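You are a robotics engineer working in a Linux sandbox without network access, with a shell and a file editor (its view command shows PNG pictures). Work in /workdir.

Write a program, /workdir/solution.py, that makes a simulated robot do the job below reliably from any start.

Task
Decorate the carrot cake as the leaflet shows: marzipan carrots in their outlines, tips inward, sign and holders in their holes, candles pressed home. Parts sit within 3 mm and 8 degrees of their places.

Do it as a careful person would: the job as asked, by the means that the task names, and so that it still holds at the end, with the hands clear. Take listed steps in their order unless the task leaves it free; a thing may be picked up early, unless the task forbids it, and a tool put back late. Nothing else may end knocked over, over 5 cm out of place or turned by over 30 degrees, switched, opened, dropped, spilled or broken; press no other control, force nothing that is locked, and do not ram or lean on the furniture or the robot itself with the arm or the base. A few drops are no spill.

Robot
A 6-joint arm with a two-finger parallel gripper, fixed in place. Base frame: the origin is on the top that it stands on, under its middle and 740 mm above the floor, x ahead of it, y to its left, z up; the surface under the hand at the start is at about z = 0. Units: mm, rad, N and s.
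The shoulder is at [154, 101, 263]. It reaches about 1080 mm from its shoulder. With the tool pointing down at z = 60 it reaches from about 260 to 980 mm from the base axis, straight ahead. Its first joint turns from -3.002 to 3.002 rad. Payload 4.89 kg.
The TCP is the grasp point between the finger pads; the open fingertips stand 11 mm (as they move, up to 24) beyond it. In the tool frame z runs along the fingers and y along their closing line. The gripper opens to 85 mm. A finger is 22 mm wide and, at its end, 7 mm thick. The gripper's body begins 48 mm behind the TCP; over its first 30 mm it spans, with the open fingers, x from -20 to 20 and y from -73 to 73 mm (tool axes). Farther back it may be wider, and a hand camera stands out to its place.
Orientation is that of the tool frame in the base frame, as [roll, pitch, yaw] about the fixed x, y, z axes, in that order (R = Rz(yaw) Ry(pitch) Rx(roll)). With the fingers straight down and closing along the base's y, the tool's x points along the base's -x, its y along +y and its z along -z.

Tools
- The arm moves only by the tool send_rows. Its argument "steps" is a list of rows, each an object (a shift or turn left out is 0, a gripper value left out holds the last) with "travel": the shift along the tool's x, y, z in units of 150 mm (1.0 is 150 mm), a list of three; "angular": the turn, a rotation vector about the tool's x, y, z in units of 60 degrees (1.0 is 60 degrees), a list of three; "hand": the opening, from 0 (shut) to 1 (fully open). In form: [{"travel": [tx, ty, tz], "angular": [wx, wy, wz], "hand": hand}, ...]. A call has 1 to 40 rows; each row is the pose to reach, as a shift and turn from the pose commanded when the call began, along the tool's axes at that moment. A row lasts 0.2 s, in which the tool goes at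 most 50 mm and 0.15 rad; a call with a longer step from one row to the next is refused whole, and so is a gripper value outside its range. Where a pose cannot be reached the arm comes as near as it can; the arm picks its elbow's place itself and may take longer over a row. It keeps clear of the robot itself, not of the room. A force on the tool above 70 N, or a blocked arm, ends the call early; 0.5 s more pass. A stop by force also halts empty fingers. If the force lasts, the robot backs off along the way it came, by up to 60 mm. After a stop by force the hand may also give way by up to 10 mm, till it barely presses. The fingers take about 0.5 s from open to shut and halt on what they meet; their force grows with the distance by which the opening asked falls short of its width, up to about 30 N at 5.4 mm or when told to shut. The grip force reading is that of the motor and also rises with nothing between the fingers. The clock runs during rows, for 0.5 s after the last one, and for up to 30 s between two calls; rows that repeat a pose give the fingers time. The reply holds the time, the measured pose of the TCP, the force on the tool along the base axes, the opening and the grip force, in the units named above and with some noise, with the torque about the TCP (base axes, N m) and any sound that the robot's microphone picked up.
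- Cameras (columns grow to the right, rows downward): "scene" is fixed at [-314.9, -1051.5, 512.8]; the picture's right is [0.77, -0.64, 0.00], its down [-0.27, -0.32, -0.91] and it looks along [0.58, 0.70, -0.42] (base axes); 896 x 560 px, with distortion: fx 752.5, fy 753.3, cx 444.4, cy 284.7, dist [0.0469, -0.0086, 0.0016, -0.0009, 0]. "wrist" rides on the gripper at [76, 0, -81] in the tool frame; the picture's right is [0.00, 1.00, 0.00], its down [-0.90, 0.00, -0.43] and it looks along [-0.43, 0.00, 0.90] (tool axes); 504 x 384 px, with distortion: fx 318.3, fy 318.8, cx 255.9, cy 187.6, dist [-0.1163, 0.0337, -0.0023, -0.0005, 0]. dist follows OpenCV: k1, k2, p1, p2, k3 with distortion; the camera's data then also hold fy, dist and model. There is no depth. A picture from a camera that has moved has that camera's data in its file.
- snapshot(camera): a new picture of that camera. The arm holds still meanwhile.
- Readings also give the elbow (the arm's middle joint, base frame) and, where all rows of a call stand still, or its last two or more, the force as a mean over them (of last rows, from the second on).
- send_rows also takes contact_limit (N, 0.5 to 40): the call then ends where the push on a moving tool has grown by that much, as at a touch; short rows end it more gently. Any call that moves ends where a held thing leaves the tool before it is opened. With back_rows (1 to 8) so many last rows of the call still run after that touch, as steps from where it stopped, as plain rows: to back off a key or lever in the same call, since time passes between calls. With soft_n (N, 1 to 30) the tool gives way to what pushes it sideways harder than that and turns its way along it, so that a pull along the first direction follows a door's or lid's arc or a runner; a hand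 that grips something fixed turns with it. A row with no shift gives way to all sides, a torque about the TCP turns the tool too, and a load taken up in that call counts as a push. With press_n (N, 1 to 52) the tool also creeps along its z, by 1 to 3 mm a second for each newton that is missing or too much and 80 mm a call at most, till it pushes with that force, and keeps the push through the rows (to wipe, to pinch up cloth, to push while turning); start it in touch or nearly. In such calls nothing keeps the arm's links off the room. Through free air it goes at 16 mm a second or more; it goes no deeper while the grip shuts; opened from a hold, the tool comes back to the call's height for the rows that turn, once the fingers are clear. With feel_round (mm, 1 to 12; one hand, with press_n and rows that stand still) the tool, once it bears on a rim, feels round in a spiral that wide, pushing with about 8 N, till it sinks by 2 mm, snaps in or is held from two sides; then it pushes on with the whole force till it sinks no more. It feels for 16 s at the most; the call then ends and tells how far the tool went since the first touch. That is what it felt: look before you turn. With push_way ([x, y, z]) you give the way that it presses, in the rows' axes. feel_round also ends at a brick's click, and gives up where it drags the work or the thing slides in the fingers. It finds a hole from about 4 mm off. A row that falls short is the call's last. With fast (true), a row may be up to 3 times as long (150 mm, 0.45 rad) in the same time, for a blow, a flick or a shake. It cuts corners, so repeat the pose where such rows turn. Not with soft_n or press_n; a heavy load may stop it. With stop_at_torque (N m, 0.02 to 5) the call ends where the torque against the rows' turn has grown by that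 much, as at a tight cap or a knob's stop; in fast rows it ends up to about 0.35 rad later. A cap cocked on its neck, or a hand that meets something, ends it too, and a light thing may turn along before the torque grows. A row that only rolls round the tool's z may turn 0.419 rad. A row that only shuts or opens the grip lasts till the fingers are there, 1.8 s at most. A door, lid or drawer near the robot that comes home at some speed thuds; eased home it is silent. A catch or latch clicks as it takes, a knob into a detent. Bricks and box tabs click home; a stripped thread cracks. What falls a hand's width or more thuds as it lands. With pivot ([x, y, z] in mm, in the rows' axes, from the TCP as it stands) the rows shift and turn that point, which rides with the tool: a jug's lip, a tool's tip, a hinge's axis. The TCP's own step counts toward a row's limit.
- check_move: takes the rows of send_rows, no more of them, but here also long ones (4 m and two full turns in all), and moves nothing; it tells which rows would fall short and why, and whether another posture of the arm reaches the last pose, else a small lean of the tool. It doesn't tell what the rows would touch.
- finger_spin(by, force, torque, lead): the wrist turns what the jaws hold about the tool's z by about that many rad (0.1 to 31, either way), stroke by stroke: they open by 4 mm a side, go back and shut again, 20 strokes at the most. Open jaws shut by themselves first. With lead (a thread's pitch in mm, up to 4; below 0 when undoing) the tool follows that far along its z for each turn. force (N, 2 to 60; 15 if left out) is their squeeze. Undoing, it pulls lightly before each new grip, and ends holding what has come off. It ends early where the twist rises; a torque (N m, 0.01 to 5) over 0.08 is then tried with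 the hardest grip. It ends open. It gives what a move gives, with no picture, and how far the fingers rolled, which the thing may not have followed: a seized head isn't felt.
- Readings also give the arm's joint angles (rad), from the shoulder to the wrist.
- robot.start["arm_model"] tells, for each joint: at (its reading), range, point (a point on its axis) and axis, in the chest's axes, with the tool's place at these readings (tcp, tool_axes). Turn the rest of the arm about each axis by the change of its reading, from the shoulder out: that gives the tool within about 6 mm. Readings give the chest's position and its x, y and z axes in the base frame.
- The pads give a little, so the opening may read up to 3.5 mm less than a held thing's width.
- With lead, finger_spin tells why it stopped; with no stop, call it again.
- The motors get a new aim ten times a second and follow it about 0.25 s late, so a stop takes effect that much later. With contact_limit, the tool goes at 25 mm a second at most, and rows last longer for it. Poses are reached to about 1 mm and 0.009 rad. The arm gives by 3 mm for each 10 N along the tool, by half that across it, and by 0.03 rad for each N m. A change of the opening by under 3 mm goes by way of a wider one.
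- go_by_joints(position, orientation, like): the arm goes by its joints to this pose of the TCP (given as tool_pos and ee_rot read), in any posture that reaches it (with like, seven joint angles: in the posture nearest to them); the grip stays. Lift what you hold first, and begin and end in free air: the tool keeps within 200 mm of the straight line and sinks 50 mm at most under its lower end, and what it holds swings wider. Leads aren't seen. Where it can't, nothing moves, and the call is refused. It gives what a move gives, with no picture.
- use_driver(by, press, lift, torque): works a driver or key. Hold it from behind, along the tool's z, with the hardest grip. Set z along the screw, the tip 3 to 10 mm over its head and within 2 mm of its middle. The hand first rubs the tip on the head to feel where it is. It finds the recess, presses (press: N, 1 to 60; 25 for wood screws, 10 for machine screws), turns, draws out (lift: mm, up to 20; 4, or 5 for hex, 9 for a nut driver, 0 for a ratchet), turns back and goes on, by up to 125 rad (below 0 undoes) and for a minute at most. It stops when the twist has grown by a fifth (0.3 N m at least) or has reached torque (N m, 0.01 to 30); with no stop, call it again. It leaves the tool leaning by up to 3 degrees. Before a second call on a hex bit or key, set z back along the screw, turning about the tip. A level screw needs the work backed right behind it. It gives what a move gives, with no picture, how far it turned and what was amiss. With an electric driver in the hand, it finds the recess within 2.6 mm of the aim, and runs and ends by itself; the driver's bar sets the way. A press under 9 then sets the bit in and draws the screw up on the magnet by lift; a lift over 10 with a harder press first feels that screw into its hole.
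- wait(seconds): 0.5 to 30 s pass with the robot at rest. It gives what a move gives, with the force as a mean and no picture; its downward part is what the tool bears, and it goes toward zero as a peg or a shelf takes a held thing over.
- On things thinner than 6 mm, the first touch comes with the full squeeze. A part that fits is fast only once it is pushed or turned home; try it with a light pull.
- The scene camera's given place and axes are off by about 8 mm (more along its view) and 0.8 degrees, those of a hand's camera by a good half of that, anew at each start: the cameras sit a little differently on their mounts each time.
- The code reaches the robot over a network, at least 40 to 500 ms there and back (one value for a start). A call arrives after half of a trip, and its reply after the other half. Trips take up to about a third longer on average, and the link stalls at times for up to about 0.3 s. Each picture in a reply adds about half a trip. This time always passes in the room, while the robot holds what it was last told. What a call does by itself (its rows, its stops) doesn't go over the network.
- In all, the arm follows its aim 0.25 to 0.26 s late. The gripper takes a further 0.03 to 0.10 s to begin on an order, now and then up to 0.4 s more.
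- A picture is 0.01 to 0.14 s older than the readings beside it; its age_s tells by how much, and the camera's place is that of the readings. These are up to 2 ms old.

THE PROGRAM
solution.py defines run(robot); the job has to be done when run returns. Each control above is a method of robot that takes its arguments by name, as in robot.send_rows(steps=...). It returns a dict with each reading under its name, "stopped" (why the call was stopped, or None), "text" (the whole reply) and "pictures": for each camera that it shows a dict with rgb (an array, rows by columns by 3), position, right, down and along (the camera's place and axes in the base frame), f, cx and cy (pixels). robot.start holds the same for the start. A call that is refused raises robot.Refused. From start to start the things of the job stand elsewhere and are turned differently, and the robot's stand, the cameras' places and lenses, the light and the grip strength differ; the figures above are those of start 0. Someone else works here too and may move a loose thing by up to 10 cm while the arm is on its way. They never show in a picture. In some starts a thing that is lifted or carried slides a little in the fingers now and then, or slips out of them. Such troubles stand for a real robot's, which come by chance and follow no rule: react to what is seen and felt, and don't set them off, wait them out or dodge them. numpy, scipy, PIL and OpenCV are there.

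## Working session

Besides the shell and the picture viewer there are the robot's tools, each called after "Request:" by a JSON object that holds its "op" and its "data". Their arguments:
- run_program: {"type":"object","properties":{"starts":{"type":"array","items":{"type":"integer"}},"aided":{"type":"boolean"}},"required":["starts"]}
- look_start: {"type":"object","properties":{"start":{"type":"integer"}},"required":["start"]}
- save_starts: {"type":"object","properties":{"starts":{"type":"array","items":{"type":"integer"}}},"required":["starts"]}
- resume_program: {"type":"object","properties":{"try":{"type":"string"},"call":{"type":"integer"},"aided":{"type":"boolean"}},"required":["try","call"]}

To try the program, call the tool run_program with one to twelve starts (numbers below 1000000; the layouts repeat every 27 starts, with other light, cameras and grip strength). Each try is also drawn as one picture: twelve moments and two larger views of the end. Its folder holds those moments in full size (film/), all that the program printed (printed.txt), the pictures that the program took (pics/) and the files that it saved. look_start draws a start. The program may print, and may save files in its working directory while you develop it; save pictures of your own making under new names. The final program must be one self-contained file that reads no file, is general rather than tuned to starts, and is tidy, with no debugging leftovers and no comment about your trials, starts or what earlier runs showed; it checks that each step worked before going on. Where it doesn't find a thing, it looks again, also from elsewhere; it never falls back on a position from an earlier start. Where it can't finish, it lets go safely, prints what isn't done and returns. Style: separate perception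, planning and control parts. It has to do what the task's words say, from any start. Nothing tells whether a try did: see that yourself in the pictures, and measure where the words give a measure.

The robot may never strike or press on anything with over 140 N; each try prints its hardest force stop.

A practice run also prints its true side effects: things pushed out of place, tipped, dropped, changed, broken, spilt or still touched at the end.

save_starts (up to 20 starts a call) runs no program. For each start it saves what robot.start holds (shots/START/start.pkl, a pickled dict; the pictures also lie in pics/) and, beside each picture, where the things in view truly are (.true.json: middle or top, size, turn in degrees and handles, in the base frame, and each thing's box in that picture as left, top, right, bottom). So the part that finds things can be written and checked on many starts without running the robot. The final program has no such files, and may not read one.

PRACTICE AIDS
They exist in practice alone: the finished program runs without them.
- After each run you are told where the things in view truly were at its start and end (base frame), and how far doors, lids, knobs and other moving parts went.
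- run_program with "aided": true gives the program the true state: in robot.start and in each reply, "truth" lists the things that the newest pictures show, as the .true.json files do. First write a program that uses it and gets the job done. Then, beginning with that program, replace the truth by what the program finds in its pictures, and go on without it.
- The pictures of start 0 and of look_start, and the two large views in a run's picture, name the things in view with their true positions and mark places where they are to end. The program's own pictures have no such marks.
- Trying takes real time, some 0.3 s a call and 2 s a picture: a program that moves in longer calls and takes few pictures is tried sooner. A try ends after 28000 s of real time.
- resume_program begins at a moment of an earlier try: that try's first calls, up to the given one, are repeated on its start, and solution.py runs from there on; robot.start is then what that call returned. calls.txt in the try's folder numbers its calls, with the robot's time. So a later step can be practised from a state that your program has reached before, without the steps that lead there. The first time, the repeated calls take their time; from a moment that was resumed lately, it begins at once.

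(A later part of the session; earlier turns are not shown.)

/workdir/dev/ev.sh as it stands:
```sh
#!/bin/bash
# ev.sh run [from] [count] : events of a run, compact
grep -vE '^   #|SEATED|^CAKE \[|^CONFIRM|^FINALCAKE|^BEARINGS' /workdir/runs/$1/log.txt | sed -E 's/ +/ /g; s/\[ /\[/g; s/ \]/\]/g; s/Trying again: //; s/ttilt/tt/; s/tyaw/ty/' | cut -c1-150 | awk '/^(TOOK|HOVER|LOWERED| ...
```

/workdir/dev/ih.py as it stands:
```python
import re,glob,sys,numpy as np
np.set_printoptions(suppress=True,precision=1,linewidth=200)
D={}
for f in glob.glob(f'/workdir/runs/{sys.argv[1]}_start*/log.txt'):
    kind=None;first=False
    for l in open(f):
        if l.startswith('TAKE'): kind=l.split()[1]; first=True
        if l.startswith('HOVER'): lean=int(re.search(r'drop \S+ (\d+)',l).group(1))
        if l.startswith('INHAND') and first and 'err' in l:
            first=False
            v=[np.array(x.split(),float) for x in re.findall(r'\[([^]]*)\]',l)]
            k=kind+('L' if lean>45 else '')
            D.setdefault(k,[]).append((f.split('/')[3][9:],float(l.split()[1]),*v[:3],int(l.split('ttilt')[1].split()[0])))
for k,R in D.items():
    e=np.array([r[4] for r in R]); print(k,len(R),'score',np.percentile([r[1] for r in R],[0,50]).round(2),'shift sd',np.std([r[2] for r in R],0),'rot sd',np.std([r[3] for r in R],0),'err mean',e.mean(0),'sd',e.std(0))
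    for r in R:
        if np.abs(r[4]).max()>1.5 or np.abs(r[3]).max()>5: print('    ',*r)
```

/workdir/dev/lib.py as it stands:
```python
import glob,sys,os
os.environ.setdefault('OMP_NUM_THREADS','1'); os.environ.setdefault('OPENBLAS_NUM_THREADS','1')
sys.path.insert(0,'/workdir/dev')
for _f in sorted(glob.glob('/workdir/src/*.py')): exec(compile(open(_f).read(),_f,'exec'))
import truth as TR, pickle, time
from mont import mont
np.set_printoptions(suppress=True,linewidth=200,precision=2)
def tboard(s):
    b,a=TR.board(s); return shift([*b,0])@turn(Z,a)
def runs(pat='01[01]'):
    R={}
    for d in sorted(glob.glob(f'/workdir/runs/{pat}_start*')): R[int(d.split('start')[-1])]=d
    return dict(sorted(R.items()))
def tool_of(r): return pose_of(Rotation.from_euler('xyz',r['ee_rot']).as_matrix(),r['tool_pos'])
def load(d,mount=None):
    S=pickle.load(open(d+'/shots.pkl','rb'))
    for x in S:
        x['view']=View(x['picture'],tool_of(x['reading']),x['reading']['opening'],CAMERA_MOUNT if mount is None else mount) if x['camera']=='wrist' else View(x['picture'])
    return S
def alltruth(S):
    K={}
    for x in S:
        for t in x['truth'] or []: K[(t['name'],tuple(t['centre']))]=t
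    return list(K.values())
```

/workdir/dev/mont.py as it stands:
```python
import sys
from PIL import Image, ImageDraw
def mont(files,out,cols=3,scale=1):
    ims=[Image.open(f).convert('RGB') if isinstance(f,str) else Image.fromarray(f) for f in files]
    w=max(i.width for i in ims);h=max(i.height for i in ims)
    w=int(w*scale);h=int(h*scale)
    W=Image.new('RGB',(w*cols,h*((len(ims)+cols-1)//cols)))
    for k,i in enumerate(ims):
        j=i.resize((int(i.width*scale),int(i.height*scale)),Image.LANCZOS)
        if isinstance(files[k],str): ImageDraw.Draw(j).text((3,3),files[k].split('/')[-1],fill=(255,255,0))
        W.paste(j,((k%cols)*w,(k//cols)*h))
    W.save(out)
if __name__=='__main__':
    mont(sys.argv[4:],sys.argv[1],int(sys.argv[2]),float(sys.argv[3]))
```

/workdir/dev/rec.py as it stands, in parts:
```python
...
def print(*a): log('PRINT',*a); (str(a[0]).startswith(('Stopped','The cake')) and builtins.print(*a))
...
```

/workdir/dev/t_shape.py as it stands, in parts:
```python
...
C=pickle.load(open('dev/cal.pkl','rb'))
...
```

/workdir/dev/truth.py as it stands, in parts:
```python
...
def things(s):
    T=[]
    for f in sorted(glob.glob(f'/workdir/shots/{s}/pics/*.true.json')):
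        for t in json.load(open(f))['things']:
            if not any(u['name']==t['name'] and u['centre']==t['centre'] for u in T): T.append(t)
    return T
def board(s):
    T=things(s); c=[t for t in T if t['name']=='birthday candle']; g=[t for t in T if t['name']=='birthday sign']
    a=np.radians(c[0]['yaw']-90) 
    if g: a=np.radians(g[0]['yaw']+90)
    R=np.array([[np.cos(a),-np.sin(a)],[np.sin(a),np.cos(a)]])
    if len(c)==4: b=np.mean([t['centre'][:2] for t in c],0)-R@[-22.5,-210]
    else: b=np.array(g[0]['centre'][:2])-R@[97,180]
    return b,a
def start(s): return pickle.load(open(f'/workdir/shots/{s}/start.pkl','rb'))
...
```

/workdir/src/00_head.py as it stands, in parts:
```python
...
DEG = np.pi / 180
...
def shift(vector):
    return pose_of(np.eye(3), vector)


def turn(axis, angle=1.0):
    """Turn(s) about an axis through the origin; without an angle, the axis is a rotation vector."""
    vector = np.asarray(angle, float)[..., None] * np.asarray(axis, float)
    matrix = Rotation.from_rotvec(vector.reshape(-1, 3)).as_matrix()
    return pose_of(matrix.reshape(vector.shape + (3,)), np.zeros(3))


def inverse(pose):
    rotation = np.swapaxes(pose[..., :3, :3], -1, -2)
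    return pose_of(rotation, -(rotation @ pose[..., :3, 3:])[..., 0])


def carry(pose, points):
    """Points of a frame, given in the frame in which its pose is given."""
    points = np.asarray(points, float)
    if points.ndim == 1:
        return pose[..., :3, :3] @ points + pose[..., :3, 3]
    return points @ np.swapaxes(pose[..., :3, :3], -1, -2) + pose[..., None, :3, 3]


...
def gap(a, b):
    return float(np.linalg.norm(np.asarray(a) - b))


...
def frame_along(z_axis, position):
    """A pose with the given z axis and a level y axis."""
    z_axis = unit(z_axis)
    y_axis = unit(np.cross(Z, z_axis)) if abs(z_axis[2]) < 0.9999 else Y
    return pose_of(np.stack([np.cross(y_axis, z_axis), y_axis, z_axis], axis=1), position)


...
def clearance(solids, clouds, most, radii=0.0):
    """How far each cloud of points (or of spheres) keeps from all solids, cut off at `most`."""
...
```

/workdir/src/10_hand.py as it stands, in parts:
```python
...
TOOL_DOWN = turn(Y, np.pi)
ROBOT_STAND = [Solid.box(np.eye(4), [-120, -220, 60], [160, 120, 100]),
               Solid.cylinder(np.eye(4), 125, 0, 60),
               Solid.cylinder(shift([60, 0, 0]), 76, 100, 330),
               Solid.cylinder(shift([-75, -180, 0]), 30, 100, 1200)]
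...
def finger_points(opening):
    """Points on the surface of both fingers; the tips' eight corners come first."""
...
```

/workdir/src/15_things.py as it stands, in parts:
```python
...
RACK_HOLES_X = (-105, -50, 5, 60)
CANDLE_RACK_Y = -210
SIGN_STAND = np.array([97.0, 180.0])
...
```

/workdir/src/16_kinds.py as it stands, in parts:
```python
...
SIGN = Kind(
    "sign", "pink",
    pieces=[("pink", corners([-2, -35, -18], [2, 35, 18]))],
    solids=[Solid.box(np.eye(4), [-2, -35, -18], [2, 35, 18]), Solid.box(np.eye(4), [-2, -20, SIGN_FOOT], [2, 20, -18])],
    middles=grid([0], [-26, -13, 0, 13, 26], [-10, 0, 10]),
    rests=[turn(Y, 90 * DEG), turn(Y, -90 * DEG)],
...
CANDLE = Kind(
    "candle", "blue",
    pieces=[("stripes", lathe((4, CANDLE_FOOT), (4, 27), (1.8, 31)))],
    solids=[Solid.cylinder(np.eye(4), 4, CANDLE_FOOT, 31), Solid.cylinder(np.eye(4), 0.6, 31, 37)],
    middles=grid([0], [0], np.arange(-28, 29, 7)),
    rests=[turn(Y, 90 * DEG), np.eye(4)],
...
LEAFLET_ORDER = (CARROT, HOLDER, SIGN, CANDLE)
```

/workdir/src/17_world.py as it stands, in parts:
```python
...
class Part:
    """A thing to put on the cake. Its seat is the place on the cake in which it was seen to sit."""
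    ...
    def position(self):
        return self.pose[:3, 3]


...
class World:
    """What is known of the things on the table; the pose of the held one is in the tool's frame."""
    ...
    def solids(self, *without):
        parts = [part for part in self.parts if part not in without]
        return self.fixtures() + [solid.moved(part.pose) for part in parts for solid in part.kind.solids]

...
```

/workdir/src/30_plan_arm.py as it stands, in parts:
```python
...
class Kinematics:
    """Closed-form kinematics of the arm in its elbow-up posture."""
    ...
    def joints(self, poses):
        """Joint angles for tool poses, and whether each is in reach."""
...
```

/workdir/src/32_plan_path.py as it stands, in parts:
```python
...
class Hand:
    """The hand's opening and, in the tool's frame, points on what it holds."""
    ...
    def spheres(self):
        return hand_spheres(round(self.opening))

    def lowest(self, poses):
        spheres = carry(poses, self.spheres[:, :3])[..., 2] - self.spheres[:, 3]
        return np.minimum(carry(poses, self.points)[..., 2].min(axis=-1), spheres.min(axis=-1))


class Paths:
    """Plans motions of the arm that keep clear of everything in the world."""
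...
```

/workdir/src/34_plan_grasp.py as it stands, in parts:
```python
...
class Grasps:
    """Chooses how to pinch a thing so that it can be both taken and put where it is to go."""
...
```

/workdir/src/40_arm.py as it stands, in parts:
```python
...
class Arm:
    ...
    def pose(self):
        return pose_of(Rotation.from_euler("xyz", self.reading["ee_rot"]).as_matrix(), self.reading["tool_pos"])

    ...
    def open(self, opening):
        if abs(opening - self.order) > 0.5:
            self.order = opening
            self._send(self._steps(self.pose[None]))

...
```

```bash
cd /workdir && cat > dev/lay.py <<'E'
from lib import *
for s in range(27):
    T=TR.things(s); B=tboard(s); out=[]
    for t in T:
        if t['name'] in('marzipan carrot','candle holder'):
            c=carry(inverse(B),t['centre']); a=np.degrees(np.arctan2(B[1,0],B[0,0]))
            out.append(f"{t['name'][0]}({c[0]:.0f},{c[1]:.0f},{c[2]:.0f}) t{t['tilt']:.0f} y{(t['yaw']-a+180)%360-180:.0f}")
    ck=[t for t in T if 'cake' in t['name']][0]
    print(s,'B',B[:2,3].round(),round(a),'ck',carry(inverse(B),ck['centre']).round()[:2],' '.join(sorted(out,reverse=True)))
E
./py dev/lay.py
```

```text
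0 B [ 212. -470.] 0 ck [0. 0.] m(8,170,17) t0 y-173 m(145,295,7) t0 y-18 m(-139,40,17) t0 y-79 c(118,-176,18) t92 y18 c(-249,104,8) t90 y68 c(-226,47,17) t180 y20 c(-139,-22,18) t92 y50
1 B [ 262. -470.] 0 ck [0. 0.] m(47,194,17) t0 y-134 m(32,291,7) t0 y-131 m(-162,-65,13) t18 y-7 c(-98,187,19) t92 y89 c(-79,-260,8) t90 y38 c(-203,-188,17) t180 y-32 c(-197,55,17) t180 y1
2 B [ 312. -420.] 0 ck [-46.   8.] m(84,282,7) t0 y-5 m(-126,206,17) t0 y172 m(-11,206,17) t0 y47 c(27,-281,17) t0 y-180 c(139,-141,18) t92 y168 c(122,-36,18) t92 y-84 c(-160,-42,17) t180 y-58
3 B [ 518. -147.] 45 ck [15. -8.] m(-40,220,17) t0 y35 m(-220,149,7) t0 y-13 m(-184,13,7) t0 y98 c(98,-181,18) t92 y-168 c(139,-207,18) t92 y-4 c(10,-243,8) t90 y87 c(-149,-209,12) t108 y-99
4 B [ 518. -147.] 45 ck [-18. -17.] m(62,293,7) t0 y-159 m(5,221,17) t0 y140 m(-185,-37,7) t0 y46 c(74,-262,8) t90 y65 c(-68,-291,17) t1 y151 c(-226,132,8) t90 y-18 c(-165,-177,17) t180 y-105
5 B [ 312. -420.] 0 ck [0. 0.] m(89,318,7) t0 y165 m(8,242,13) t40 y138 m(-141,57,17) t0 y-17 c(71,-379,8) t92 y-152 c(-49,-112,18) t90 y1 c(-211,-124,8) t90 y125 c(-159,-144,8) t90 y-7
6 B [ 262. -470.] 0 ck [0. 0.] m(-91,207,17) t0 y-174 m(-162,47,11) t33 y-126 m(-10,169,17) t0 y-115 c(48,-343,17) t180 y-125 c(120,-196,18) t92 y75 c(-168,-260,8) t90 y-22 c(-139,-67,18) t92 y74
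7 B [ 518. -147.] 45 ck [0. 0.] m(46,233,17) t0 y140 m(-183,73,7) t0 y93 m(-179,142,7) t0 y-84 c(80,-257,8) t92 y-136 c(66,-302,17) t1 y-78 c(137,51,18) t90 y69 c(-13,-283,17) t180 y-116
8 B [ 480. -312.] -90 ck [-121.    5.] m(88,297,7) t0 y17 m(-72,244,7) t0 y-2 m(-158,180,7) t68 y91 c(87,-76,18) t92 y114 c(3,-319,8) t90 y-21 c(133,-226,19) t97 y18 c(1,-283,17) t180 y-115
9 B [ 209. -464.] 1 ck [-109.   16.] m(51,-108,17) t0 y99 m(117,-23,17) t0 y-134 m(-145,162,17) t1 y-152 c(138,146,18) t92 y-162 c(1,-243,10) t99 y-26 c(-53,-174,18) t92 y78 c(-187,-112,17) t180 y32
10 B [ 312. -370.] 0 ck [-172.   26.] m(78,89,17) t0 y-48 m(18,-97,17) t0 y115 m(110,21,17) t0 y42 c(56,-58,18) t92 y-180 c(50,-266,17) t1 y-29 c(110,-211,18) t92 y151 c(-1,58,18) t92 y0
11 B [ 447. -218.] 45 ck [0. 0.] m(-177,-112,7) t0 y-43 m(-141,7,17) t0 y88 c(17,-348,8) t90 y30 c(135,8,18) t92 y-41 c(-47,184,19) t92 y-82 c(-187,-3,17) t1 y144
12 B [ 480. -312.] -90 ck [-174.   50.] m(125,300,7) t0 y79 m(122,108,17) t0 y110 m(-111,292,7) t0 y-49 c(80,-361,8) t90 y-154 c(65,-266,8) t90 y-80 c(-3,-11,18) t92 y-38 c(-189,-191,17) t0 y138
13 B [560. 119.] -45 ck [0. 0.] m(38,269,7) t0 y100 m(-99,149,17) t0 y129 m(-247,172,7) t0 y129 c(125,-262,17) t180 y-57 c(-77,-276,17) t180 y-83 c(-218,-299,8) t90 y167 c(-144,23,18) t90 y-112
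14 B [ 312. -420.] 0 ck [0. 0.] m(-61,186,17) t0 y60 m(-246,169,7) t0 y-110 m(-224,-54,7) t0 y-43 c(70,-330,8) t92 y61 c(130,85,18) t92 y110 c(-25,-182,18) t92 y-109 c(-131,-38,18) t92 y-179
15 B [ 482. -182.] 45 ck [0. 0.] m(-244,-48,7) t0 y3 m(-20,202,17) t0 y148 m(-148,65,17) t0 y-60 c(136,-107,18) t92 y-19 c(-176,-167,8) t90 y163 c(-149,-26,12) t108 y-82 c(-12,-275,8) t90 y-58
16 B [ 212. -470.] 0 ck [0. 0.] m(99,275,7) t0 y175 m(26,320,7) t0 y-68 m(-170,-46,7) t0 y102 c(62,130,18) t92 y-78 c(-26,-267,7) t83 y-46 c(-158,170,8) t90 y-15 c(-152,146,12) t46 y28
17 B [ 312. -420.] 0 ck [-105.   15.] m(35,220,17) t0 y175 m(-7,285,7) t0 y-13 m(-156,-154,14) t36 y179 c(35,-177,18) t90 y-48 c(114,-282,8) t90 y-70 c(-66,-287,8) t90 y99 c(-139,-297,8) t90 y-121
18 B [ 312. -420.] 0 ck [0. 0.] m(128,187,17) t0 y92 m(-158,191,7) t68 y89 m(-130,142,17) t1 y172 c(94,-186,18) t92 y-104 c(23,131,18) t90 y93 c(134,-227,18) t92 y124 c(-145,-96,18) t90 y-107
19 B [ 212. -420.] 0 ck [0. 0.] m(139,256,7) t0 y-33 m(-50,273,7) t0 y-18 m(-229,-3,7) t0 y-52 c(75,-351,8) t90 y166 c(141,-250,17) t180 y-137 c(-149,-340,8) t90 y166 c(-107,-256,8) t90 y-98
20 B [ 262. -470.] 0 ck [0. 0.] m(5,140,17) t0 y-85 m(-169,165,5) t164 y-105 m(-157,23,13) t43 y-132 c(-42,-308,17) t2 y-66 c(-268,-56,8) t90 y83 c(-207,-144,17) t180 y168 c(-155,83,11) t100 y-135
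21 B [ 482. -182.] 45 ck [-87. -12.] m(128,226,17) t0 y64 m(-140,168,17) t1 y-4 m(-107,256,7) t0 y-65 c(96,-19,18) t92 y-111 c(19,-263,17) t1 y-72 c(-178,176,17) t180 y-101
22 B [ 482. -112.] 45 ck [-0. -0.] m(44,170,17) t0 y-57 m(-177,59,7) t0 y96 m(-138,193,17) t0 y77 c(4,-290,8) t90 y-114 c(167,-228,17) t180 y-16 c(-237,-243,8) t90 y153 c(-208,-99,8) t90 y137
23 B [ 312. -470.] 0 ck [-30.  -8.] m(15,205,17) t0 y-50 m(-256,-17,7) t0 y-33 m(-184,174,7) t0 y-62 c(141,-50,18) t92 y-165 c(-72,-311,17) t180 y151 c(-283,-244,8) t90 y-131 c(-14,-333,8) t90 y152
24 B [ 480. -312.] -90 ck [-0.  0.] m(93,290,7) t0 y91 m(-97,193,17) t0 y142 m(-190,175,7) t0 y-111 c(55,153,19) t92 y-116 c(106,-256,17) t180 y-98 c(-242,28,17) t180 y134 c(-205,25,17) t180 y95
25 B [ 312. -420.] 0 ck [ -4. -19.] m(-4,278,7) t0 y148 m(-4,168,17) t0 y-174 m(-156,164,14) t37 y164 c(-74,-233,18) t92 y-89 c(-198,-91,17) t1 y-68 c(-168,26,8) t90 y-49 c(-145,-221,18) t92 y147
26 B [ 262. -470.] 0 ck [0. 0.] m(-42,180,17) t0 y-82 m(-161,158,7) t68 y-91 m(-141,60,17) t0 y108 c(69,-255,8) t90 y111 c(-164,-124,17) t180 y-101 c(-140,-229,18) t92 y101 c(-136,-190,18) t92 y-157
```

```bash
cd /workdir && python3 -c "import mujoco" 2>&1 | tail -1; for r in 19 18 14; do echo "== $r"; dev/ev.sh 015_start$r 1 22 200; done
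```

```text
== 19

EXAMINE carrot [355.3 -166.8 6.5] tilt 0 yaw -33 err [0.1 -0. -0.5] tt 0 ty -33.0 | TAKE carrot grip rough w16 o32 8 pad(-7,-2)
PRINT the fingers did not get hold of the carrot.
EXAMINE carrot [-13.8 -427.1 6.5] tilt 0 yaw -51 err [0.1 -0.2 -0.5] tt 0 ty -52.0 | TAKE carrot grip 0 w16 o32 30^ pad(-5,3) | TOOK True 15.4 | HOVER seat 2 drop 0.0 29^ part tilt 0 | IH 0.84 err [-0
EXAMINE carrot [167.2 -148.8 6.6] tilt 0 yaw -17 err [0.4 -0.3 -0.4] tt 0 ty -18.0 | TAKE carrot grip rough w16 o32 29^ pad(2,-3)
PRINT the fingers did not get hold of the carrot.
EXAMINE carrot [353. -170.4 6.5] tilt 0 yaw -39 err [0.1 -0.2 -0.5] tt 0 ty -39.0 | TAKE carrot grip rough w16 o32 8 pad(-2,-3)
PRINT the fingers did not get hold of the carrot.
EXAMINE carrot [160.6 -146.2 6.5] tilt 0 yaw -20 err [-0.1 0.4 -0.5] tt 0 ty -20.0 | TAKE carrot grip rough w22 o38 29^ pad(-2,0) | TOOK False 37.3 | TAKE carrot grip rough w22 o38 30v pad(2,0) | TOOK
PRINT the fingers did not get hold of the carrot.
EXAMINE carrot [351.6 -171. 6.6] tilt 0 yaw -40 err [-0.2 0.2 -0.4] tt 0 ty -41.0 | TAKE carrot grip rough w16 o32 7 pad(-2,-3)
PRINT the fingers did not get hold of the carrot.
EXAMINE carrot [153. -145.7 6.5] tilt 0 yaw -36 err [-0. 0.3 -0.5] tt 0 ty -36.0
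EXAMINE carrot [152.9 -145.3 6.5] tilt 0 yaw -35 err [-0.2 0.5 -0.5] tt 0 ty -36.0
EXAMINE carrot [349. -172.1 6.6] tilt 0 yaw -34 err [-0.1 -0.3 -0.4] tt 0 ty -35.0 | TAKE carrot grip rough w16 o32 21^ pad(-8,-2) | TOOK True 13.7
PRINT a move ended early: stopped in row 12: the held thing left the tool; the commanded pose is now the measured one.
EXAMINE carrot [408.2 -374.8 73.] GONE
EXAMINE carrot [369.2 -402.2 10.1] tilt 126 yaw 89 err [-0.9 -1.2 5.1] tt 115 ty 90.0
EXAMINE carrot [369.2 -401. 8.5] tilt 123 yaw 87 err [-1.1 0. 2.9] tt 115 ty 90.0
EXAMINE carrot [369.1 -401. 8.3] tilt 123 yaw 87 err [-1.2 0.1 2.8] tt 115 ty 90.0
EXAMINE carrot [369.2 -400.8 9.3] tilt 124 yaw 87 err [-1. 0.2 3.9] tt 115 ty 90.0
EXAMINE carrot [369. -400.9 8.7] tilt 123 yaw 87 err [-1.2 0.1 3.2] tt 115 ty 90.0

== 18

EXAMINE carrot [440.2 -228. 18.5] tilt 13 yaw 93 err [0.4 -0. 1.4] tt 0 ty 92.0 | TAKE carrot grip rough w39 o55 0 pad(-8,1)
PRINT the fingers did not get hold of the carrot.
EXAMINE carrot [177.5 -277.2 16.6] tilt 0 yaw 173 err [0.5 0.2 -0.4] tt 1 ty 172.0 | TAKE carrot grip 0 w16 o32 0 pad(2,5) | TOOK True 15.6 | HOVER seat 1 drop 0.0 0 part tilt 0 | IH 0.88 err [-0. -0.
CAKE NOT CONFIRMED | HOVER seat 2 drop 0.0 0 part tilt 0 | IH 0.81 err [-0.6 0.4 -0.3] tt 3 ty -91.0 | LOWERED True [0. 0.] 
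EXAMINE carrot [155. -224. 8.] tilt 63 yaw 89 err [0.9 -0. 0.7] tt 68 ty 89.0 | TAKE carrot grip rough w27 o43 47^ pad(-9,-4)
PRINT the fingers did not get hold of the carrot.
EXAMINE carrot [439.8 -227.8 16.5] tilt 0 yaw 92 err [0. 0.2 -0.5] tt 0 ty 92.0 | TAKE carrot grip rough w40 o56 0 pad(-9,3) | TOOK True 16.4 | HOVER seat -1 drop 0.5 0 part tilt 0
EXAMINE carrot [350.2 -134.7 6.5] tilt 0 yaw 54 err [0.2 0.3 -0.5] tt 0 ty 53.0 | TAKE carrot grip 0 w16 o32 0 pad(0,5) | TOOK True 15.6 | HOVER seat 0 drop 0.0 0 part tilt 0 | IH 0.84 err [-0.3 -0.3 
CAKE NOT CONFIRMED | HOVER seat 0 drop 0.0 0 part tilt 0 | IH 0.85 err [-0.3 0.3 0.2] tt 1 ty 90.0 | LOWERED True [0. 0.] 
EXAMINE carrot [146.7 -224.9 5.9] tilt 127 yaw 103 err [-0.2 0.4 -0.2] tt 128 ty 105.0
EXAMINE carrot [146.6 -225. 6.] tilt 126 yaw 104 err [-0.2 0.2 -0.2] tt 128 ty 105.0
EXAMINE carrot [146.6 -225. 5.7] tilt 126 yaw 104 err [-0.2 0.3 -0.3] tt 128 ty 105.0
EXAMINE carrot [146.4 -225.1 6.1] tilt 120 yaw 104 err [-0.4 0.1 0.1] tt 128 ty 105.0 | TAKE carrot grip rough w23 o32 47v pad(8,-3) | TOOK True 7.8
PRINT a move ended early: stopped in row 4: the held thing left the tool; the commanded pose is now the measured one.
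EXAMINE carrot [150.5 -224. 6.] tilt 128 yaw 87 err [0.3 0.1 -0.] tt 128 ty 88.0
EXAMINE carrot [150.4 -224.1 6.1] tilt 126 yaw 87 err [0.1 0.1 -0.] tt 128 ty 88.0
EXAMINE carrot [150.5 -223.9 4.9] tilt 128 yaw 87 err [0.3 0.2 -1.3] tt 128 ty 88.0
EXAMINE carrot [150.4 -224.2 6.5] tilt 120 yaw 86 err [0.1 -0.1 0.4] tt 128 ty 88.0
EXAMINE carrot [150.8 -224. 5.8] tilt 131 yaw 87 err [0.6 0.2 -0.4] tt 128 ty 88.0
EXAMINE carrot [150.8 -223.9 5.6] tilt 123 yaw 86 err [0.5 0.2 -0.5] tt 128 ty 88.0
EXAMINE carrot [150.6 -223.9 6.4] tilt 122 yaw 87 err [0.3 0.3 0.3] tt 128 ty 88.0

== 14

EXAMINE carrot [91.2 -477.2 6.5] tilt 0 yaw -43 err [-0.5 0.2 -0.5] tt 0 ty -43.0 | TAKE carrot grip 0 w16 o32 0 pad(0,5) | TOOK True 15.6 | HOVER seat 2 drop 0.0 0 part tilt 0 | IH 0.87 err [-0.4 -0.
EXAMINE carrot [253.5 -229.8 16.5] tilt 0 yaw 60 err [-0.1 -0.1 -0.5] tt 0 ty 60.0 | TAKE carrot grip 0 w16 o32 0 pad(0,5) | TOOK True 15.6 | HOVER seat 0 drop 0.0 0 part tilt 0 | IH 0.87 err [0.6 -0.
CAKE NOT CONFIRMED | HOVER seat 0 drop 0.0 0 part tilt 0 | IH 0.84 err [-0.1 0.2 -1.3] tt 9 ty 89.0 | LOWERED True [0. 0.] 
EXAMINE carrot [64.7 -256.1 6.5] tilt 0 yaw -109 err [0.3 -0.4 -0.5] tt 0 ty -110.0 | TAKE carrot grip rough w16 o32 7 pad(5,-2) | TOOK False 32.1 | TAKE carrot grip rough w16 o32 33^ pad(-9,-3)
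PRINT the fingers did not get hold of the carrot.
EXAMINE carrot [63.1 -253.1 6.5] tilt 0 yaw -109 err [-0.3 -0.4 -0.5] tt 0 ty -110.0 | TAKE carrot grip rough w16 o32 7 pad(8,-2) | TOOK False 32.5 | TAKE carrot grip rough w16 o32 33^ pad(-8,-3) | TO
PRINT the hand cannot bring the carrot there.
EXAMINE carrot [66.5 -280.9 62.3] GONE
EXAMINE carrot [39.1 -270.9 5.9] tilt 131 yaw -176 err [-0. 0.5 -0.2] tt 128 ty -176.0
EXAMINE carrot [39.1 -270.9 5.8] tilt 131 yaw -176 err [-0. 0.4 -0.3] tt 128 ty -176.0
EXAMINE carrot [38.9 -270.9 5.4] tilt 131 yaw -176 err [-0.2 0.4 -0.7] tt 128 ty -176.0
EXAMINE carrot [39. -270.7 5.7] tilt 131 yaw -176 err [-0.2 0.6 -0.4] tt 128 ty -176.0
EXAMINE carrot [39. -270.8 5.9] tilt 131 yaw -176 err [-0.1 0.6 -0.2] tt 128 ty -176.0
EXAMINE carrot [39. -270.9 5.8] tilt 131 yaw -176 err [-0.2 0.5 -0.3] tt 128 ty -176.0
EXAMINE carrot [38.9 -270.9 5.8] tilt 131 yaw -176 err [-0.2 0.5 -0.3] tt 128 ty -176.0 | TAKE carrot grip rough w34 o50 60^ pad(-7,-4) | TOOK True 7.8
PRINT a move ended early: stopped in row 4: the held thing left the tool; the commanded pose is now the measured one.
EXAMINE carrot [35.4 -267.5 5.9] tilt 129 yaw 150 err [0.7 0.1 -0.1] tt 128 ty 151.0 | TAKE carrot grip rough w16 o32 60^ pad(-8,-2) | TOOK True 12.4 | HOVER seat -1 drop 9.0 54v part tilt 70
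EXAMINE carrot [106. -679.9 24.8] GONE
EXAMINE carrot [124. -677.4 6.5] tilt 0 yaw -149 err [0.3 0.2 -0.5] tt 0 ty -149.0 | TAKE carrot grip 0 w16 o32 0 pad(0,5) | TOOK True 15.5 | HOVER seat 1 drop 0.0 0 part tilt 0 | IH 0.84 err [-0.1 0.
CAKE NOT CONFIRMED | HOVER seat 1 drop 0.0 0 part tilt 0 | IH 0.82 err [0.3 0.1 -1.3] tt 8 ty 179.0 | LOWERED True [0. 0.] heard: thud
EXAMINE holder [451.3 -331.4 18.6] tilt 93 yaw 19 err [0.4 0.5 1.1] tt 92 ty 110.0
```

```bash
cd /workdir && grep -n -A16 "TAKE carrot grip rough" runs/015_start19/log.txt | grep -v snap | sed -E 's/ +/ /g' | cut -c1-170 | sed -n '1,32p'; grep -n "check REFUSED" runs/015_start26/log.txt | head -3 | cut -c1-300;  grep -c "check REFUSED" runs/015_*/log.txt
```

```text
34:TAKE carrot grip rough w16 o32 8 pad(-7,-2)
35- #47 t=113.9 rows 1 [321.7, -214.4, 101.1] [-180. -0. 119.] F [-4.4, -0.2, 0.8] o 33.7 2.2 ['mean force: [-2.65, -0.82, 0.61]']
36- #49 t=117.2 rows 10 [357.9, -152.8, 100.8] [-172. 0. 148.] F [0.2, -0.1, -0.5] o 32.9 0.0 
38-CONFIRM carrot [ 355.4 -166.9 6.6] tilt 0 yaw -33 err [ 0.2 -0.2 -0.4] ttilt 0 tyaw -33.0
39- #51 t=119.0 rows 2 [358.8, -152.3, 101.3] [-172. 0. 148.] F [0.3, -1.2, -0.3] o 32.9 0.0 
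40- #52 t=122.3 rows 13 {'contact_limit': 4.0} [354.2, -158.9, 44.4] [-172. 0. 148.] F [-0.1, -0.8, -0.8] o 32.9 0.0 
41- #53 t=123.4 rows 2 [353.2, -160.8, 44.7] [-172. 0. 148.] F [0.0, 0.0, -0.2] o 32.9 0.1 
42- #54 t=124.6 rows 2 [354.0, -159.0, 44.6] [-172. 0. 148.] F [0.5, -0.3, -0.6] o 32.9 0.1 
43- #55 t=125.7 rows 2 [353.5, -159.9, 43.4] [-172. 0. 148.] F [0.6, -0.1, -1.2] o 32.9 0.1 
44- #56 t=126.8 rows 2 [354.6, -159.3, 43.5] [-172. 0. 148.] F [-0.3, 0.1, 0.5] o 32.9 0.2 
45- #57 t=128.9 rows 7 {'contact_limit': 4.0} [354.4, -161.9, 31.6] [-172. 0. 148.] F [0.5, 0.4, 0.4] o 32.9 0.0 
46- #58 t=130.0 rows 2 [351.7, -160.6, 32.3] [-172. 0. 148.] F [0.6, -1.0, -0.2] o 32.9 0.0 
47- #59 t=131.2 rows 2 [353.6, -161.4, 32.4] [-172. 0. 148.] F [-0.9, 1.1, 0.4] o 32.9 0.2 
48- #60 t=132.3 rows 2 [352.6, -160.9, 32.2] [-172. 0. 148.] F [-0.8, -0.2, 0.0] o 32.9 0.0 
49- #61 t=133.6 rows 2 [352.6, -160.9, 32.2] [-172. 0. 148.] F [-0.8, 0.6, 0.3] o 32.9 0.1 
50- #62 t=134.7 rows 1 [352.8, -162.2, 36.5] [-172. 0. 148.] F [-2.5, 0.5, 11.8] o 0.0 12.9 ['mean force: [-1.22, -0.02, 6.79]']
--
113:TAKE carrot grip rough w16 o32 29^ pad(2,-3)
114- #123 t=223.4 rows 1 [198.4, -154.1, 107.9] [ 140. -0. -140.] F [0.1, 0.3, -0.6] o 32.7 0.1 ['mean force: [-0.21, -0.02, 0.18]']
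115- #125 t=226.8 rows 11 [215.5, -164.3, 90.0] [180. -30. 163.] F [0.2, -0.8, 0.6] o 32.7 0.1 
117-CONFIRM carrot [ 167.2 -148.7 6.5] tilt 0 yaw -17 err [ 0.5 -0.2 -0.5] ttilt 0 tyaw -18.0
118- #127 t=228.5 rows 2 [217.4, -165.4, 89.0] [-180. -30. 162.] F [1.0, 0.4, 0.0] o 32.7 0.2 
119- #128 t=231.9 rows 13 {'contact_limit': 4.0} [191.0, -155.0, 38.2] [-180. -30. 162.] F [-0.4, 0.8, 0.0] o 32.7 0.0 
120- #129 t=233.0 rows 2 [190.5, -156.2, 39.2] [-180. -30. 162.] F [0.3, 0.3, 0.6] o 32.7 0.1 
121- #130 t=234.1 rows 2 [189.7, -155.5, 39.3] [-180. -30. 162.] F [0.2, 0.3, 0.3] o 32.7 0.1 
122- #131 t=236.5 rows 8 {'contact_limit': 4.0} [183.1, -153.0, 29.4] [-180. -30. 162.] F [-0.1, -0.6, -0.8] o 32.7 0.0 
123- #132 t=237.6 rows 2 [183.6, -154.4, 29.5] [-180. -30. 162.] F [0.5, -1.1, 0.2] o 32.7 0.1 
124- #133 t=238.7 rows 2 [183.9, -153.2, 27.7] [-180. -30. 162.] F [-0.5, -0.8, 0.1] o 32.7 0.1 
125- #134 t=239.8 rows 2 [184.1, -153.5, 28.7] [-180. -30. 162.] F [0.9, 0.5, 0.5] o 32.7 0.1 
126- #135 t=241.4 rows 1 [184.7, -154.0, 30.4] [-180. -30. 162.] F [1.2, 0.3, -0.9] o 0.0 16.1 STOP stopped in row 1: the held thing left the tool; the commanded pose is 
127- #136 t=242.5 rows 1 [184.8, -154.1, 30.5] [-180. -30. 162.] F [0.3, 0.8, 0.1] o 32.0 0.0 ['mean force: [0.01, -0.08, 0.17]']
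128- #137 t=244.6 rows 7 [216.9, -164.6, 88.2] [-180. -30. 162.] F [0.6, 0.3, 0.3] o 32.0 0.1 
539:   #528 check REFUSED would fall short: row 21 (row 21: the arm would meet the robot's body; short by 24.0 mm and 0.07 rad; another posture of the arm reaches the last pose)
915:   #870 check REFUSED would fall short: row 40 (row 40: the arm would meet the robot's body; short by 69.0 mm and 0.0 rad; another posture of the arm reaches the last pose)
969:   #918 check REFUSED would fall short: row 40 (row 40: the arm would meet the robot's body; short by 67.0 mm and 0.0 rad; another posture of the arm reaches the last pose)
runs/015_start0/log.txt:0
runs/015_start12/log.txt:0
runs/015_start13/log.txt:4
runs/015_start14/log.txt:1
runs/015_start16/log.txt:1
runs/015_start18/log.txt:0
runs/015_start19/log.txt:2
runs/015_start20/log.txt:0
runs/015_start26/log.txt:29
runs/015_start5/log.txt:5
runs/015_start8/log.txt:1
runs/015_start9/log.txt:6
```

```bash
cd /workdir && for d in runs/015_* runs/012_*; do awk -v d=$(basename $d) '/^TAKE/{t=$0} /^TOOK/{k=$0} /STOP.*left the tool/{print d, "|", t, "|", k, "|", $1,$2,$3,$4}' $d/log.txt; done | cut -c1-170; ./py dev/ih.py 015 | tail -8
```

```text
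015_start14 | TAKE carrot grip rough w16 o32 33^ pad(-8,-3) | TOOK True 12.3 | #172 t=319.4 rows 20
015_start14 | TAKE carrot grip rough w34 o50 60^ pad(-7,-4) | TOOK True 7.8 | #247 t=493.5 rows 5
015_start16 | TAKE carrot grip 0 w16 o32 29v pad(3,0) | TOOK True 12.3 | #143 t=244.4 rows 5
015_start18 | TAKE carrot grip rough w23 o32 47v pad(8,-3) | TOOK True 7.8 | #268 t=513.6 rows 5
015_start19 | TAKE carrot grip rough w16 o32 29^ pad(2,-3) | TOOK True 15.4 | #135 t=241.4 rows 1
015_start19 | TAKE carrot grip rough w16 o32 8 pad(-2,-3) | TOOK True 15.4 | #167 t=290.5 rows 1
015_start19 | TAKE carrot grip rough w16 o32 21^ pad(-8,-2) | TOOK True 13.7 | #279 t=487.0 rows 27
015_start5 | TAKE carrot grip 0 w16 o32 17 pad(-7,1) | TOOK True 14.1 | #88 t=182.9 rows 5
015_start8 | TAKE carrot grip rough w16 o32 8 pad(5,-3) | TOOK True 12.9 | #79 t=148.8 rows 5
     12 0.24 [2.8 0.  2.2] [-0.   1.2 -0.3] [1.7 2.  0.2] 6
     20 0.6 [-1.9  0.  -1.1] [0.1 0.6 0.1] [-0.5  1.6  0.2] 1
     9 0.46 [-1.3 -0.  -0.6] [-0.   0.9  0.1] [ 0.1 -0.   1.7] 3
holder 3 score [0.6 0.7] shift sd [0.2 0.  0.4] rot sd [0.5 2.7 0.2] err mean [-0.1  0.  -0. ] sd [0.2 0.3 0.2]
sign 6 score [0.4 0.6] shift sd [0.4 0.  0.4] rot sd [0.2 0.8 0.4] err mean [-0.2 -0.1 -0.2] sd [0.4 0.4 0.5]
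candle 24 score [0.1 0.5] shift sd [0.3 0.1 0.3] rot sd [0.4 1.2 0.1] err mean [-0.1  0.1 -0.4] sd [0.3 0.2 0.3]
     9 0.1 [-1.4  0.  -0.8] [-0.9 -6.3 -0.3] [0.3 0.3 0. ] 0
carrotL 1 score [0.9 0.9] shift sd [0. 0. 0.] rot sd [0. 0. 0.] err mean [-1.1  0.2  0.4] sd [0. 0. 0.]
```

```bash
cd /workdir && dev/ev.sh 015_start16 4 40 210; dev/ev.sh 015_start5 1 24 200
```

```text
CAKE NOT CONFIRMED | HOVER seat 0 drop 0.0 15^ part tilt 0 | IH 0.88 err [0.9 -0.8 0.8] tt 14 ty 84.0 | LOWERED True [0. 0.] 
DOUBT carrot 0 0.83 [0.8 -2.1 -0.2] [1.2 0.1 -4.4] err [0.1 -0.2 0.] tt 0 ty 85.0
EXAMINE carrot [306. -194.5 8.3] tilt 2 yaw 175 err [-0.1 0.1 1.4] tt 0 ty 175.0 | TAKE carrot grip 0 w16 o32 29v pad(3,0) | TOOK True 12.3
PRINT a move ended early: stopped in row 5: the held thing left the tool; the commanded pose is now the measured one.
DOUBT carrot 0 0.86 [0.6 -2.2 0.8] [0.8 -0.1 -4.7] err [-0.2 -0.2 1.] tt 0 ty 85.0
DOUBT carrot 0 0.79 [0.6 -2.1 -0.1] [-0.1 1. -4.9] err [-0.3 -0.2 0.2] tt 0 ty 85.0
DOUBT carrot 0 0.72 [0.5 -2.4 -0.7] [-0.4 1.1 -5.] err [-0. -0.3 -0.3] tt 0 ty 85.0
PRINT A carrot is not in its place.
EXAMINE carrot [214.4 -420.2 83.5] tilt 0 yaw 85 err [-0. -0.2 -1.5] tt 0 ty 85.0 | TAKE carrot grip 0 w16 o32 0 pad(0,5) | TOOK True 15.8 | HOVER seat 0 drop 0.0 0 part tilt 0 | IH 0.92 err [-0.9 1.2 -0.8] tt 
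CAKE NOT CONFIRMED | HOVER seat 0 drop 0.0 0 part tilt 0 | IH 0.92 err [-0.3 0.4 -0.8] tt 0 ty 91.0 | LOWERED True [0. 0.] 
EXAMINE carrot [302.4 -195.2 8.2] tilt 6 yaw 176 err [-0.7 0.4 1.6] tt 0 ty 175.0 | TAKE carrot grip 0 w16 o32 6 pad(0,4) | TOOK False 32.1 | TAKE carrot grip 0 w16 o32 11v pad(0,3)
PRINT the fingers did not get hold of the carrot.
EXAMINE carrot [302.5 -195.6 6.6] tilt 0 yaw 174 err [-0.5 -0.1 -0.4] tt 0 ty 175.0 | TAKE carrot grip 0 w16 o32 0 pad(7,4) | TOOK True 15.3 | HOVER seat 2 drop 0.0 0 part tilt 0 | IH 0.88 err [0.1 -0.8 -0.2] t
EXAMINE holder [264.5 -342. 19.1] tilt 94 yaw -168 err [-0.2 0. 1.7] tt 92 ty -78.0 | TAKE holder grip 0 w16 o32 11v pad(-0,5) | TOOK True 16.0 | HOVER seat -1 drop 0.5 0 part tilt 105
EXAMINE holder [11.5 -650.9 8.] tilt 90 yaw -135 err [0.2 -0.2 0.] tt 90 ty -44.0 | TAKE holder grip 0 w16 o32 15v pad(0,4) | TOOK True 15.6 | HOVER seat 2 drop 6.0 75^ part tilt 0 | IH 0.56 err [0.3 0.4 -0.2] 
CAKE NOT CONFIRMED | HOVER seat 2 drop 6.0 75^ part tilt 0 | IH 0.57 err [0.3 0.2 0.1] tt 0 ty 91.0 | LOWERED True [0. 0.] 
EXAMINE holder [72.8 -323.9 36.] GONE
EXAMINE holder [68.5 -324.3 19.3] tilt 174 yaw -86 err [8.5 0.6 16.8] tt 46 ty 28.0
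picks exhausted 0 5 s
picks exhausted 0 12 s | TAKE holder grip 0 w16 o32 30v pad(7,3)
PRINT the holder is no longer where it was.
EXAMINE holder [51.4 -309.7 8.] tilt 90 yaw -102 err [-0.5 -0.4 0.] tt 90 ty -15.0 | TAKE holder grip rough w33 o49 33^ pad(-8,-4)
PRINT the fingers did not get hold of the holder.
EXAMINE holder [68.7 -324.1 21.5] tilt 168 yaw 88 err [7.6 -2. 18.9] tt 46 ty 22.0
picks exhausted 0 11 s
picks exhausted 0 16 s | TAKE holder grip 0 w16 o32 26v pad(0,4) | TOOK True 14.5 | HOVER seat -1 drop 9.0 60^ part tilt 105
EXAMINE holder [155.2 -765.5 8.] tilt 90 yaw 83 err [-0.9 0.1 0.] tt 90 ty -6.0 | TAKE holder grip 0 w16 o32 30v pad(2,3) | TOOK True 16.0 | HOVER seat 3 drop 6.0 59^ part tilt 0 | IH 0.63 err [-0.3 0.5 -0.5] t
CAKE NOT CONFIRMED | HOVER seat 3 drop 6.0 60^ part tilt 0 | IH 0.63 err [-0.1 -0.3 0.1] tt 0 ty 41.0 | LOWERED True [0. 0.] 
EXAMINE holder [193.1 -731. 9.] tilt 84 yaw 41 err [-0. -0.2 1.1] tt 83 ty -46.0 | TAKE holder grip 0 w16 o32 28v pad(5,0) | TOOK True 15.9 | HOVER seat 0 drop 6.0 60^ part tilt 0 | IH 0.62 err [-0.1 -0.3 0.6] 
CAKE NOT CONFIRMED | HOVER seat 0 drop 6.0 59^ part tilt 0 | IH 0.63 err [0. -0.2 0.] tt 1 ty -18.0 | LOWERED True [0. 0.] 
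EXAMINE holder [52.9 -296.6 8.1] tilt 90 yaw -102 err [-0.2 -0.3 0.1] tt 90 ty -12.0 | TAKE holder grip 2 w33 o38 30^ pad(-8,1)
PRINT the fingers did not get hold of the holder.
EXAMINE holder [52.6 -296.7 8.] tilt 90 yaw -102 err [-0.4 -0.4 -0.] tt 90 ty -12.0 | TAKE holder grip 2 w33 o38 30^ pad(-8,1)
PRINT the fingers did not get hold of the holder.
EXAMINE holder [52.8 -296.3 8.] tilt 90 yaw -102 err [-0.1 -0. 0.] tt 90 ty -12.0 | TAKE holder grip 2 w33 o38 30^ pad(-8,1)
PRINT the fingers did not get hold of the holder.
EXAMINE holder [52.8 -296.4 8.] tilt 90 yaw -102 err [-0.2 -0.1 0.] tt 90 ty -12.0 | TAKE holder grip 2 w33 o38 30^ pad(-8,1)
PRINT the fingers did not get hold of the holder.
EXAMINE holder [52.6 -296.5 8.] tilt 90 yaw -103 err [-0.3 -0.2 0.] tt 90 ty -12.0 | TAKE holder grip 2 w33 o38 30^ pad(-8,1)
PRINT the fingers did not get hold of the holder.


EXAMINE carrot [175.7 -364.5 16.5] tilt 0 yaw -17 err [-0.1 -0.1 -0.5] tt 0 ty -17.0 | TAKE carrot grip 0 w16 o32 0 pad(0,5) | TOOK True 15.7 | HOVER seat 0 drop 0.0 0 part tilt 0 | IH 0.87 err [0. 0.
EXAMINE carrot [316.7 -175.2 11.8] tilt 44 yaw 140 err [0. -0. 1.1] tt 40 ty 138.0 | TAKE carrot grip 0 w16 o32 17 pad(-7,1) | TOOK True 14.1
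PRINT a move ended early: stopped in row 5: the held thing left the tool; the commanded pose is now the measured one.
EXAMINE carrot [396.4 -100.3 6.6] tilt 0 yaw 166 err [0.2 0.4 -0.4] tt 0 ty 165.0 | TAKE carrot grip 0 w16 o32 0 pad(0,5) | TOOK True 15.5 | HOVER seat 1 drop 0.0 0 part tilt 0 | IH 0.85 err [-0.1 0.4
EXAMINE carrot [332.3 -164.2 7.3] tilt 148 yaw 149 err [-0.6 -0.7 0.9] tt 145 ty 148.0
EXAMINE carrot [332.5 -164.5 6.2] tilt 164 yaw 145 err [-0.5 -1.3 -0.2] tt 145 ty 148.0
EXAMINE carrot [332.6 -164.1 7.6] tilt 150 yaw 148 err [-0.3 -0.7 1.2] tt 145 ty 148.0
picks exhausted 0 6 s
EXAMINE carrot [332.5 -164.5 6.2] tilt 164 yaw 145 err [-0.6 -1.3 -0.2] tt 145 ty 148.0
EXAMINE carrot [332.7 -164.2 7.3] tilt 150 yaw 148 err [-0.2 -0.7 0.9] tt 145 ty 148.0
picks exhausted 0 5 s
EXAMINE carrot [332.6 -164.5 6.2] tilt 164 yaw 145 err [-0.5 -1.3 -0.2] tt 145 ty 148.0
EXAMINE carrot [332.6 -164.4 6.2] tilt 164 yaw 145 err [-0.5 -1.2 -0.2] tt 145 ty 148.0
EXAMINE carrot [332.3 -164.4 6.2] tilt 164 yaw 145 err [-0.7 -1.1 -0.2] tt 145 ty 148.0
EXAMINE carrot [332.5 -164. 8.] tilt 149 yaw 148 err [-0.5 -0.5 1.6] tt 145 ty 148.0
picks exhausted 0 7 s
EXAMINE carrot [332. -164.4 6.2] tilt 164 yaw 144 err [-1.1 -1.2 -0.2] tt 145 ty 148.0
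EXAMINE carrot [332.5 -163.9 7.9] tilt 145 yaw 149 err [-0.4 -0.4 1.6] tt 145 ty 148.0
picks exhausted 0 9 s
EXAMINE carrot [332.1 -164.3 6.2] tilt 164 yaw 145 err [-1. -1.1 -0.2] tt 145 ty 148.0
EXAMINE carrot [332. -164.1 6.2] tilt 164 yaw 145 err [-1.1 -0.9 -0.2] tt 145 ty 148.0
EXAMINE carrot [332.4 -163.8 7.4] tilt 150 yaw 149 err [-0.4 -0.3 1.1] tt 145 ty 148.0
picks exhausted 0 6 s
```

```bash
cd /workdir && cat > dev/t_why.py <<'E'
from t_shape import *
W=pickle.load(open('dev/worlds.pkl','rb')); KK={k.name:k for k in LEAFLET_ORDER}
def world(s):
    w=World(tboard(s),C[s][1]); w.parts=[Part(KK[n],frame_along(p[:3,2],p[:3,3]) if KK[n].round else p) for n,p in W[s]]
    w.parts+=[Part(SIGN,w.board@shift([*SIGN_STAND,68]))]+[Part(CANDLE,w.board@shift([x,CANDLE_RACK_Y,41])) for x in RACK_HOLES_X]
    return w,Grasps(Paths(Kinematics(TR.start(s)),w))
if __name__=='__main__':
  for s,xy in ((19,(167,-148)),(14,(65,-256)),(18,(155,-224))):
    w,G=world(s); part=min(w.parts,key=lambda p:gap(p.position[:2],xy)); solids=w.solids(part); print(s,part.position)
    a=np.arctan2(part.pose[1,0],part.pose[0,0])
    for skew in (0,20,-20,40,-40):
      for side in (0,180):
        out=[]
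        for lean in (-60,-45,-30,-15,0,15,30,45,60):
            R=turn(Z,a+skew*DEG)@turn(Y,lean*DEG)@TOOL_DOWN@turn(Z,side*DEG)
            lo=Hand(26).lowest(R); tipc=carry(R,[0,0,23.5]); p=carry(part.pose,[2,0,0]); T=shift([p[0]-tipc[0],p[1]-tipc[1],1.5-carry(R,finger_points(26))[:,2].min()])@R
            q,ok=G.kinematics.joints(T); H=Hand(26); c,r=G.kinematics.spheres(q)
            if not ok: out.append('q%d'%(np.argmax((q<G.kinematics.low)|(q>G.kinematics.high)))+'   '); continue
            d=dict(f=clearance(solids,carry(T,H.points),20),F=clearance(ROBOT_STAND,carry(T,H.points),20)-4,h=clearance(solids,carry(T,H.spheres[:,:3]),20,H.spheres[:,3])-3,H=clearance(ROBOT_STAND,carry(T,H.spheres[:,:3]),20,H.spheres[:,3])-6,a=clearance(solids,c,20,r)-8,A=clearance(ROBOT_STAND,c,20,r)-8)
            k=min(d,key=d.get); out.append('OK   ' if d[k]>1 else '%s%-4d'%(k,d[k]))
        print('%4d %4d'%(skew,side),' '.join(out))
E
./py dev/t_why.py
```

```text
19 [ 166.88 -148.75    6.51]
   0    0 q0    q0    q0    q1    q2    q2    H0    OK    a-32 
   0  180 q0    q0    q0    q1    q2    q2    h-3   h-10  a-32 
  20    0 q0    q0    q2    q2    q2    q2    OK    a-9   a-47 
  20  180 q0    q0    q2    q2    q2    q2    OK    a-9   a-47 
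 -20    0 q0    q0    q0    q1    q2    q2    H-15  H-4   h-20 
 -20  180 q0    q0    q0    q1    q2    q2    H-15  h-6   h-29 
  40    0 q5    q2    q2    q2    q2    q2    q2    a-36  a-49 
  40  180 H-66  q2    q2    q2    q2    q2    q2    a-36  a-49 
 -40    0 q1    q1    q1    q1    q2    q2    H-29  H-21  H-8  
 -40  180 q1    q1    q1    q1    q2    q2    H-29  H-21  h-29 
14 [  64.73 -256.37    6.51]
   0    0 q1    q1    q1    q2    q2    A-50  A-32  A-28  A-9  
   0  180 q1    q1    q1    q2    q2    q5    q5    q5    q5   
  20    0 q0    q0    q0    q2    q2    A-40  A-5   OK    OK   
  20  180 q0    q0    q0    q2    q2    A-40  A-5   OK    q5   
 -20    0 q3    q2    q2    q2    q2    A-44  A-61  A-63  A-43 
 -20  180 q3    q2    q2    q2    q2    q5    q5    q5    q5   
  40    0 q0    q0    q0    q2    q2    A-26  OK    OK    OK   
  40  180 q0    q0    q0    q2    q2    A-26  OK    OK    h-19 
 -40    0 q4    q2    q2    q2    q2    A-24  A-76  A-57  A-41 
 -40  180 q4    q2    q2    q2    q2    A-24  A-76  A-57  q5   
18 [ 154.5 -223.9    8. ]
   0    0 q5    q5    q5    q5    q2    q1    q1    q1    q1   
   0  180 f-8   f-8   f-8   f-8   q2    q1    q1    q1    q1   
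  20    0 q5    f-8   f-8   f-8   q2    q1    q1    q1    q1   
  20  180 a-12  f-8   f-8   f-8   q2    q1    q1    q1    q1   
 -20    0 q5    q5    q5    q5    q2    q2    q2    q2    q3   
 -20  180 f-8   f-8   A-9   H-21  q2    q2    q2    q2    q3   
  40    0 h-29  f-8   f-8   f-8   q2    q1    q0    q0    q0   
  40  180 h-19  f-8   f-8   f-8   q2    q1    q0    q0    q0   
 -40    0 q5    A-32  A-42  H-32  q2    q2    q2    q2    q4   
 -40  180 A-35  A-32  A-42  H-32  q2    q2    q2    q2    q4   
```

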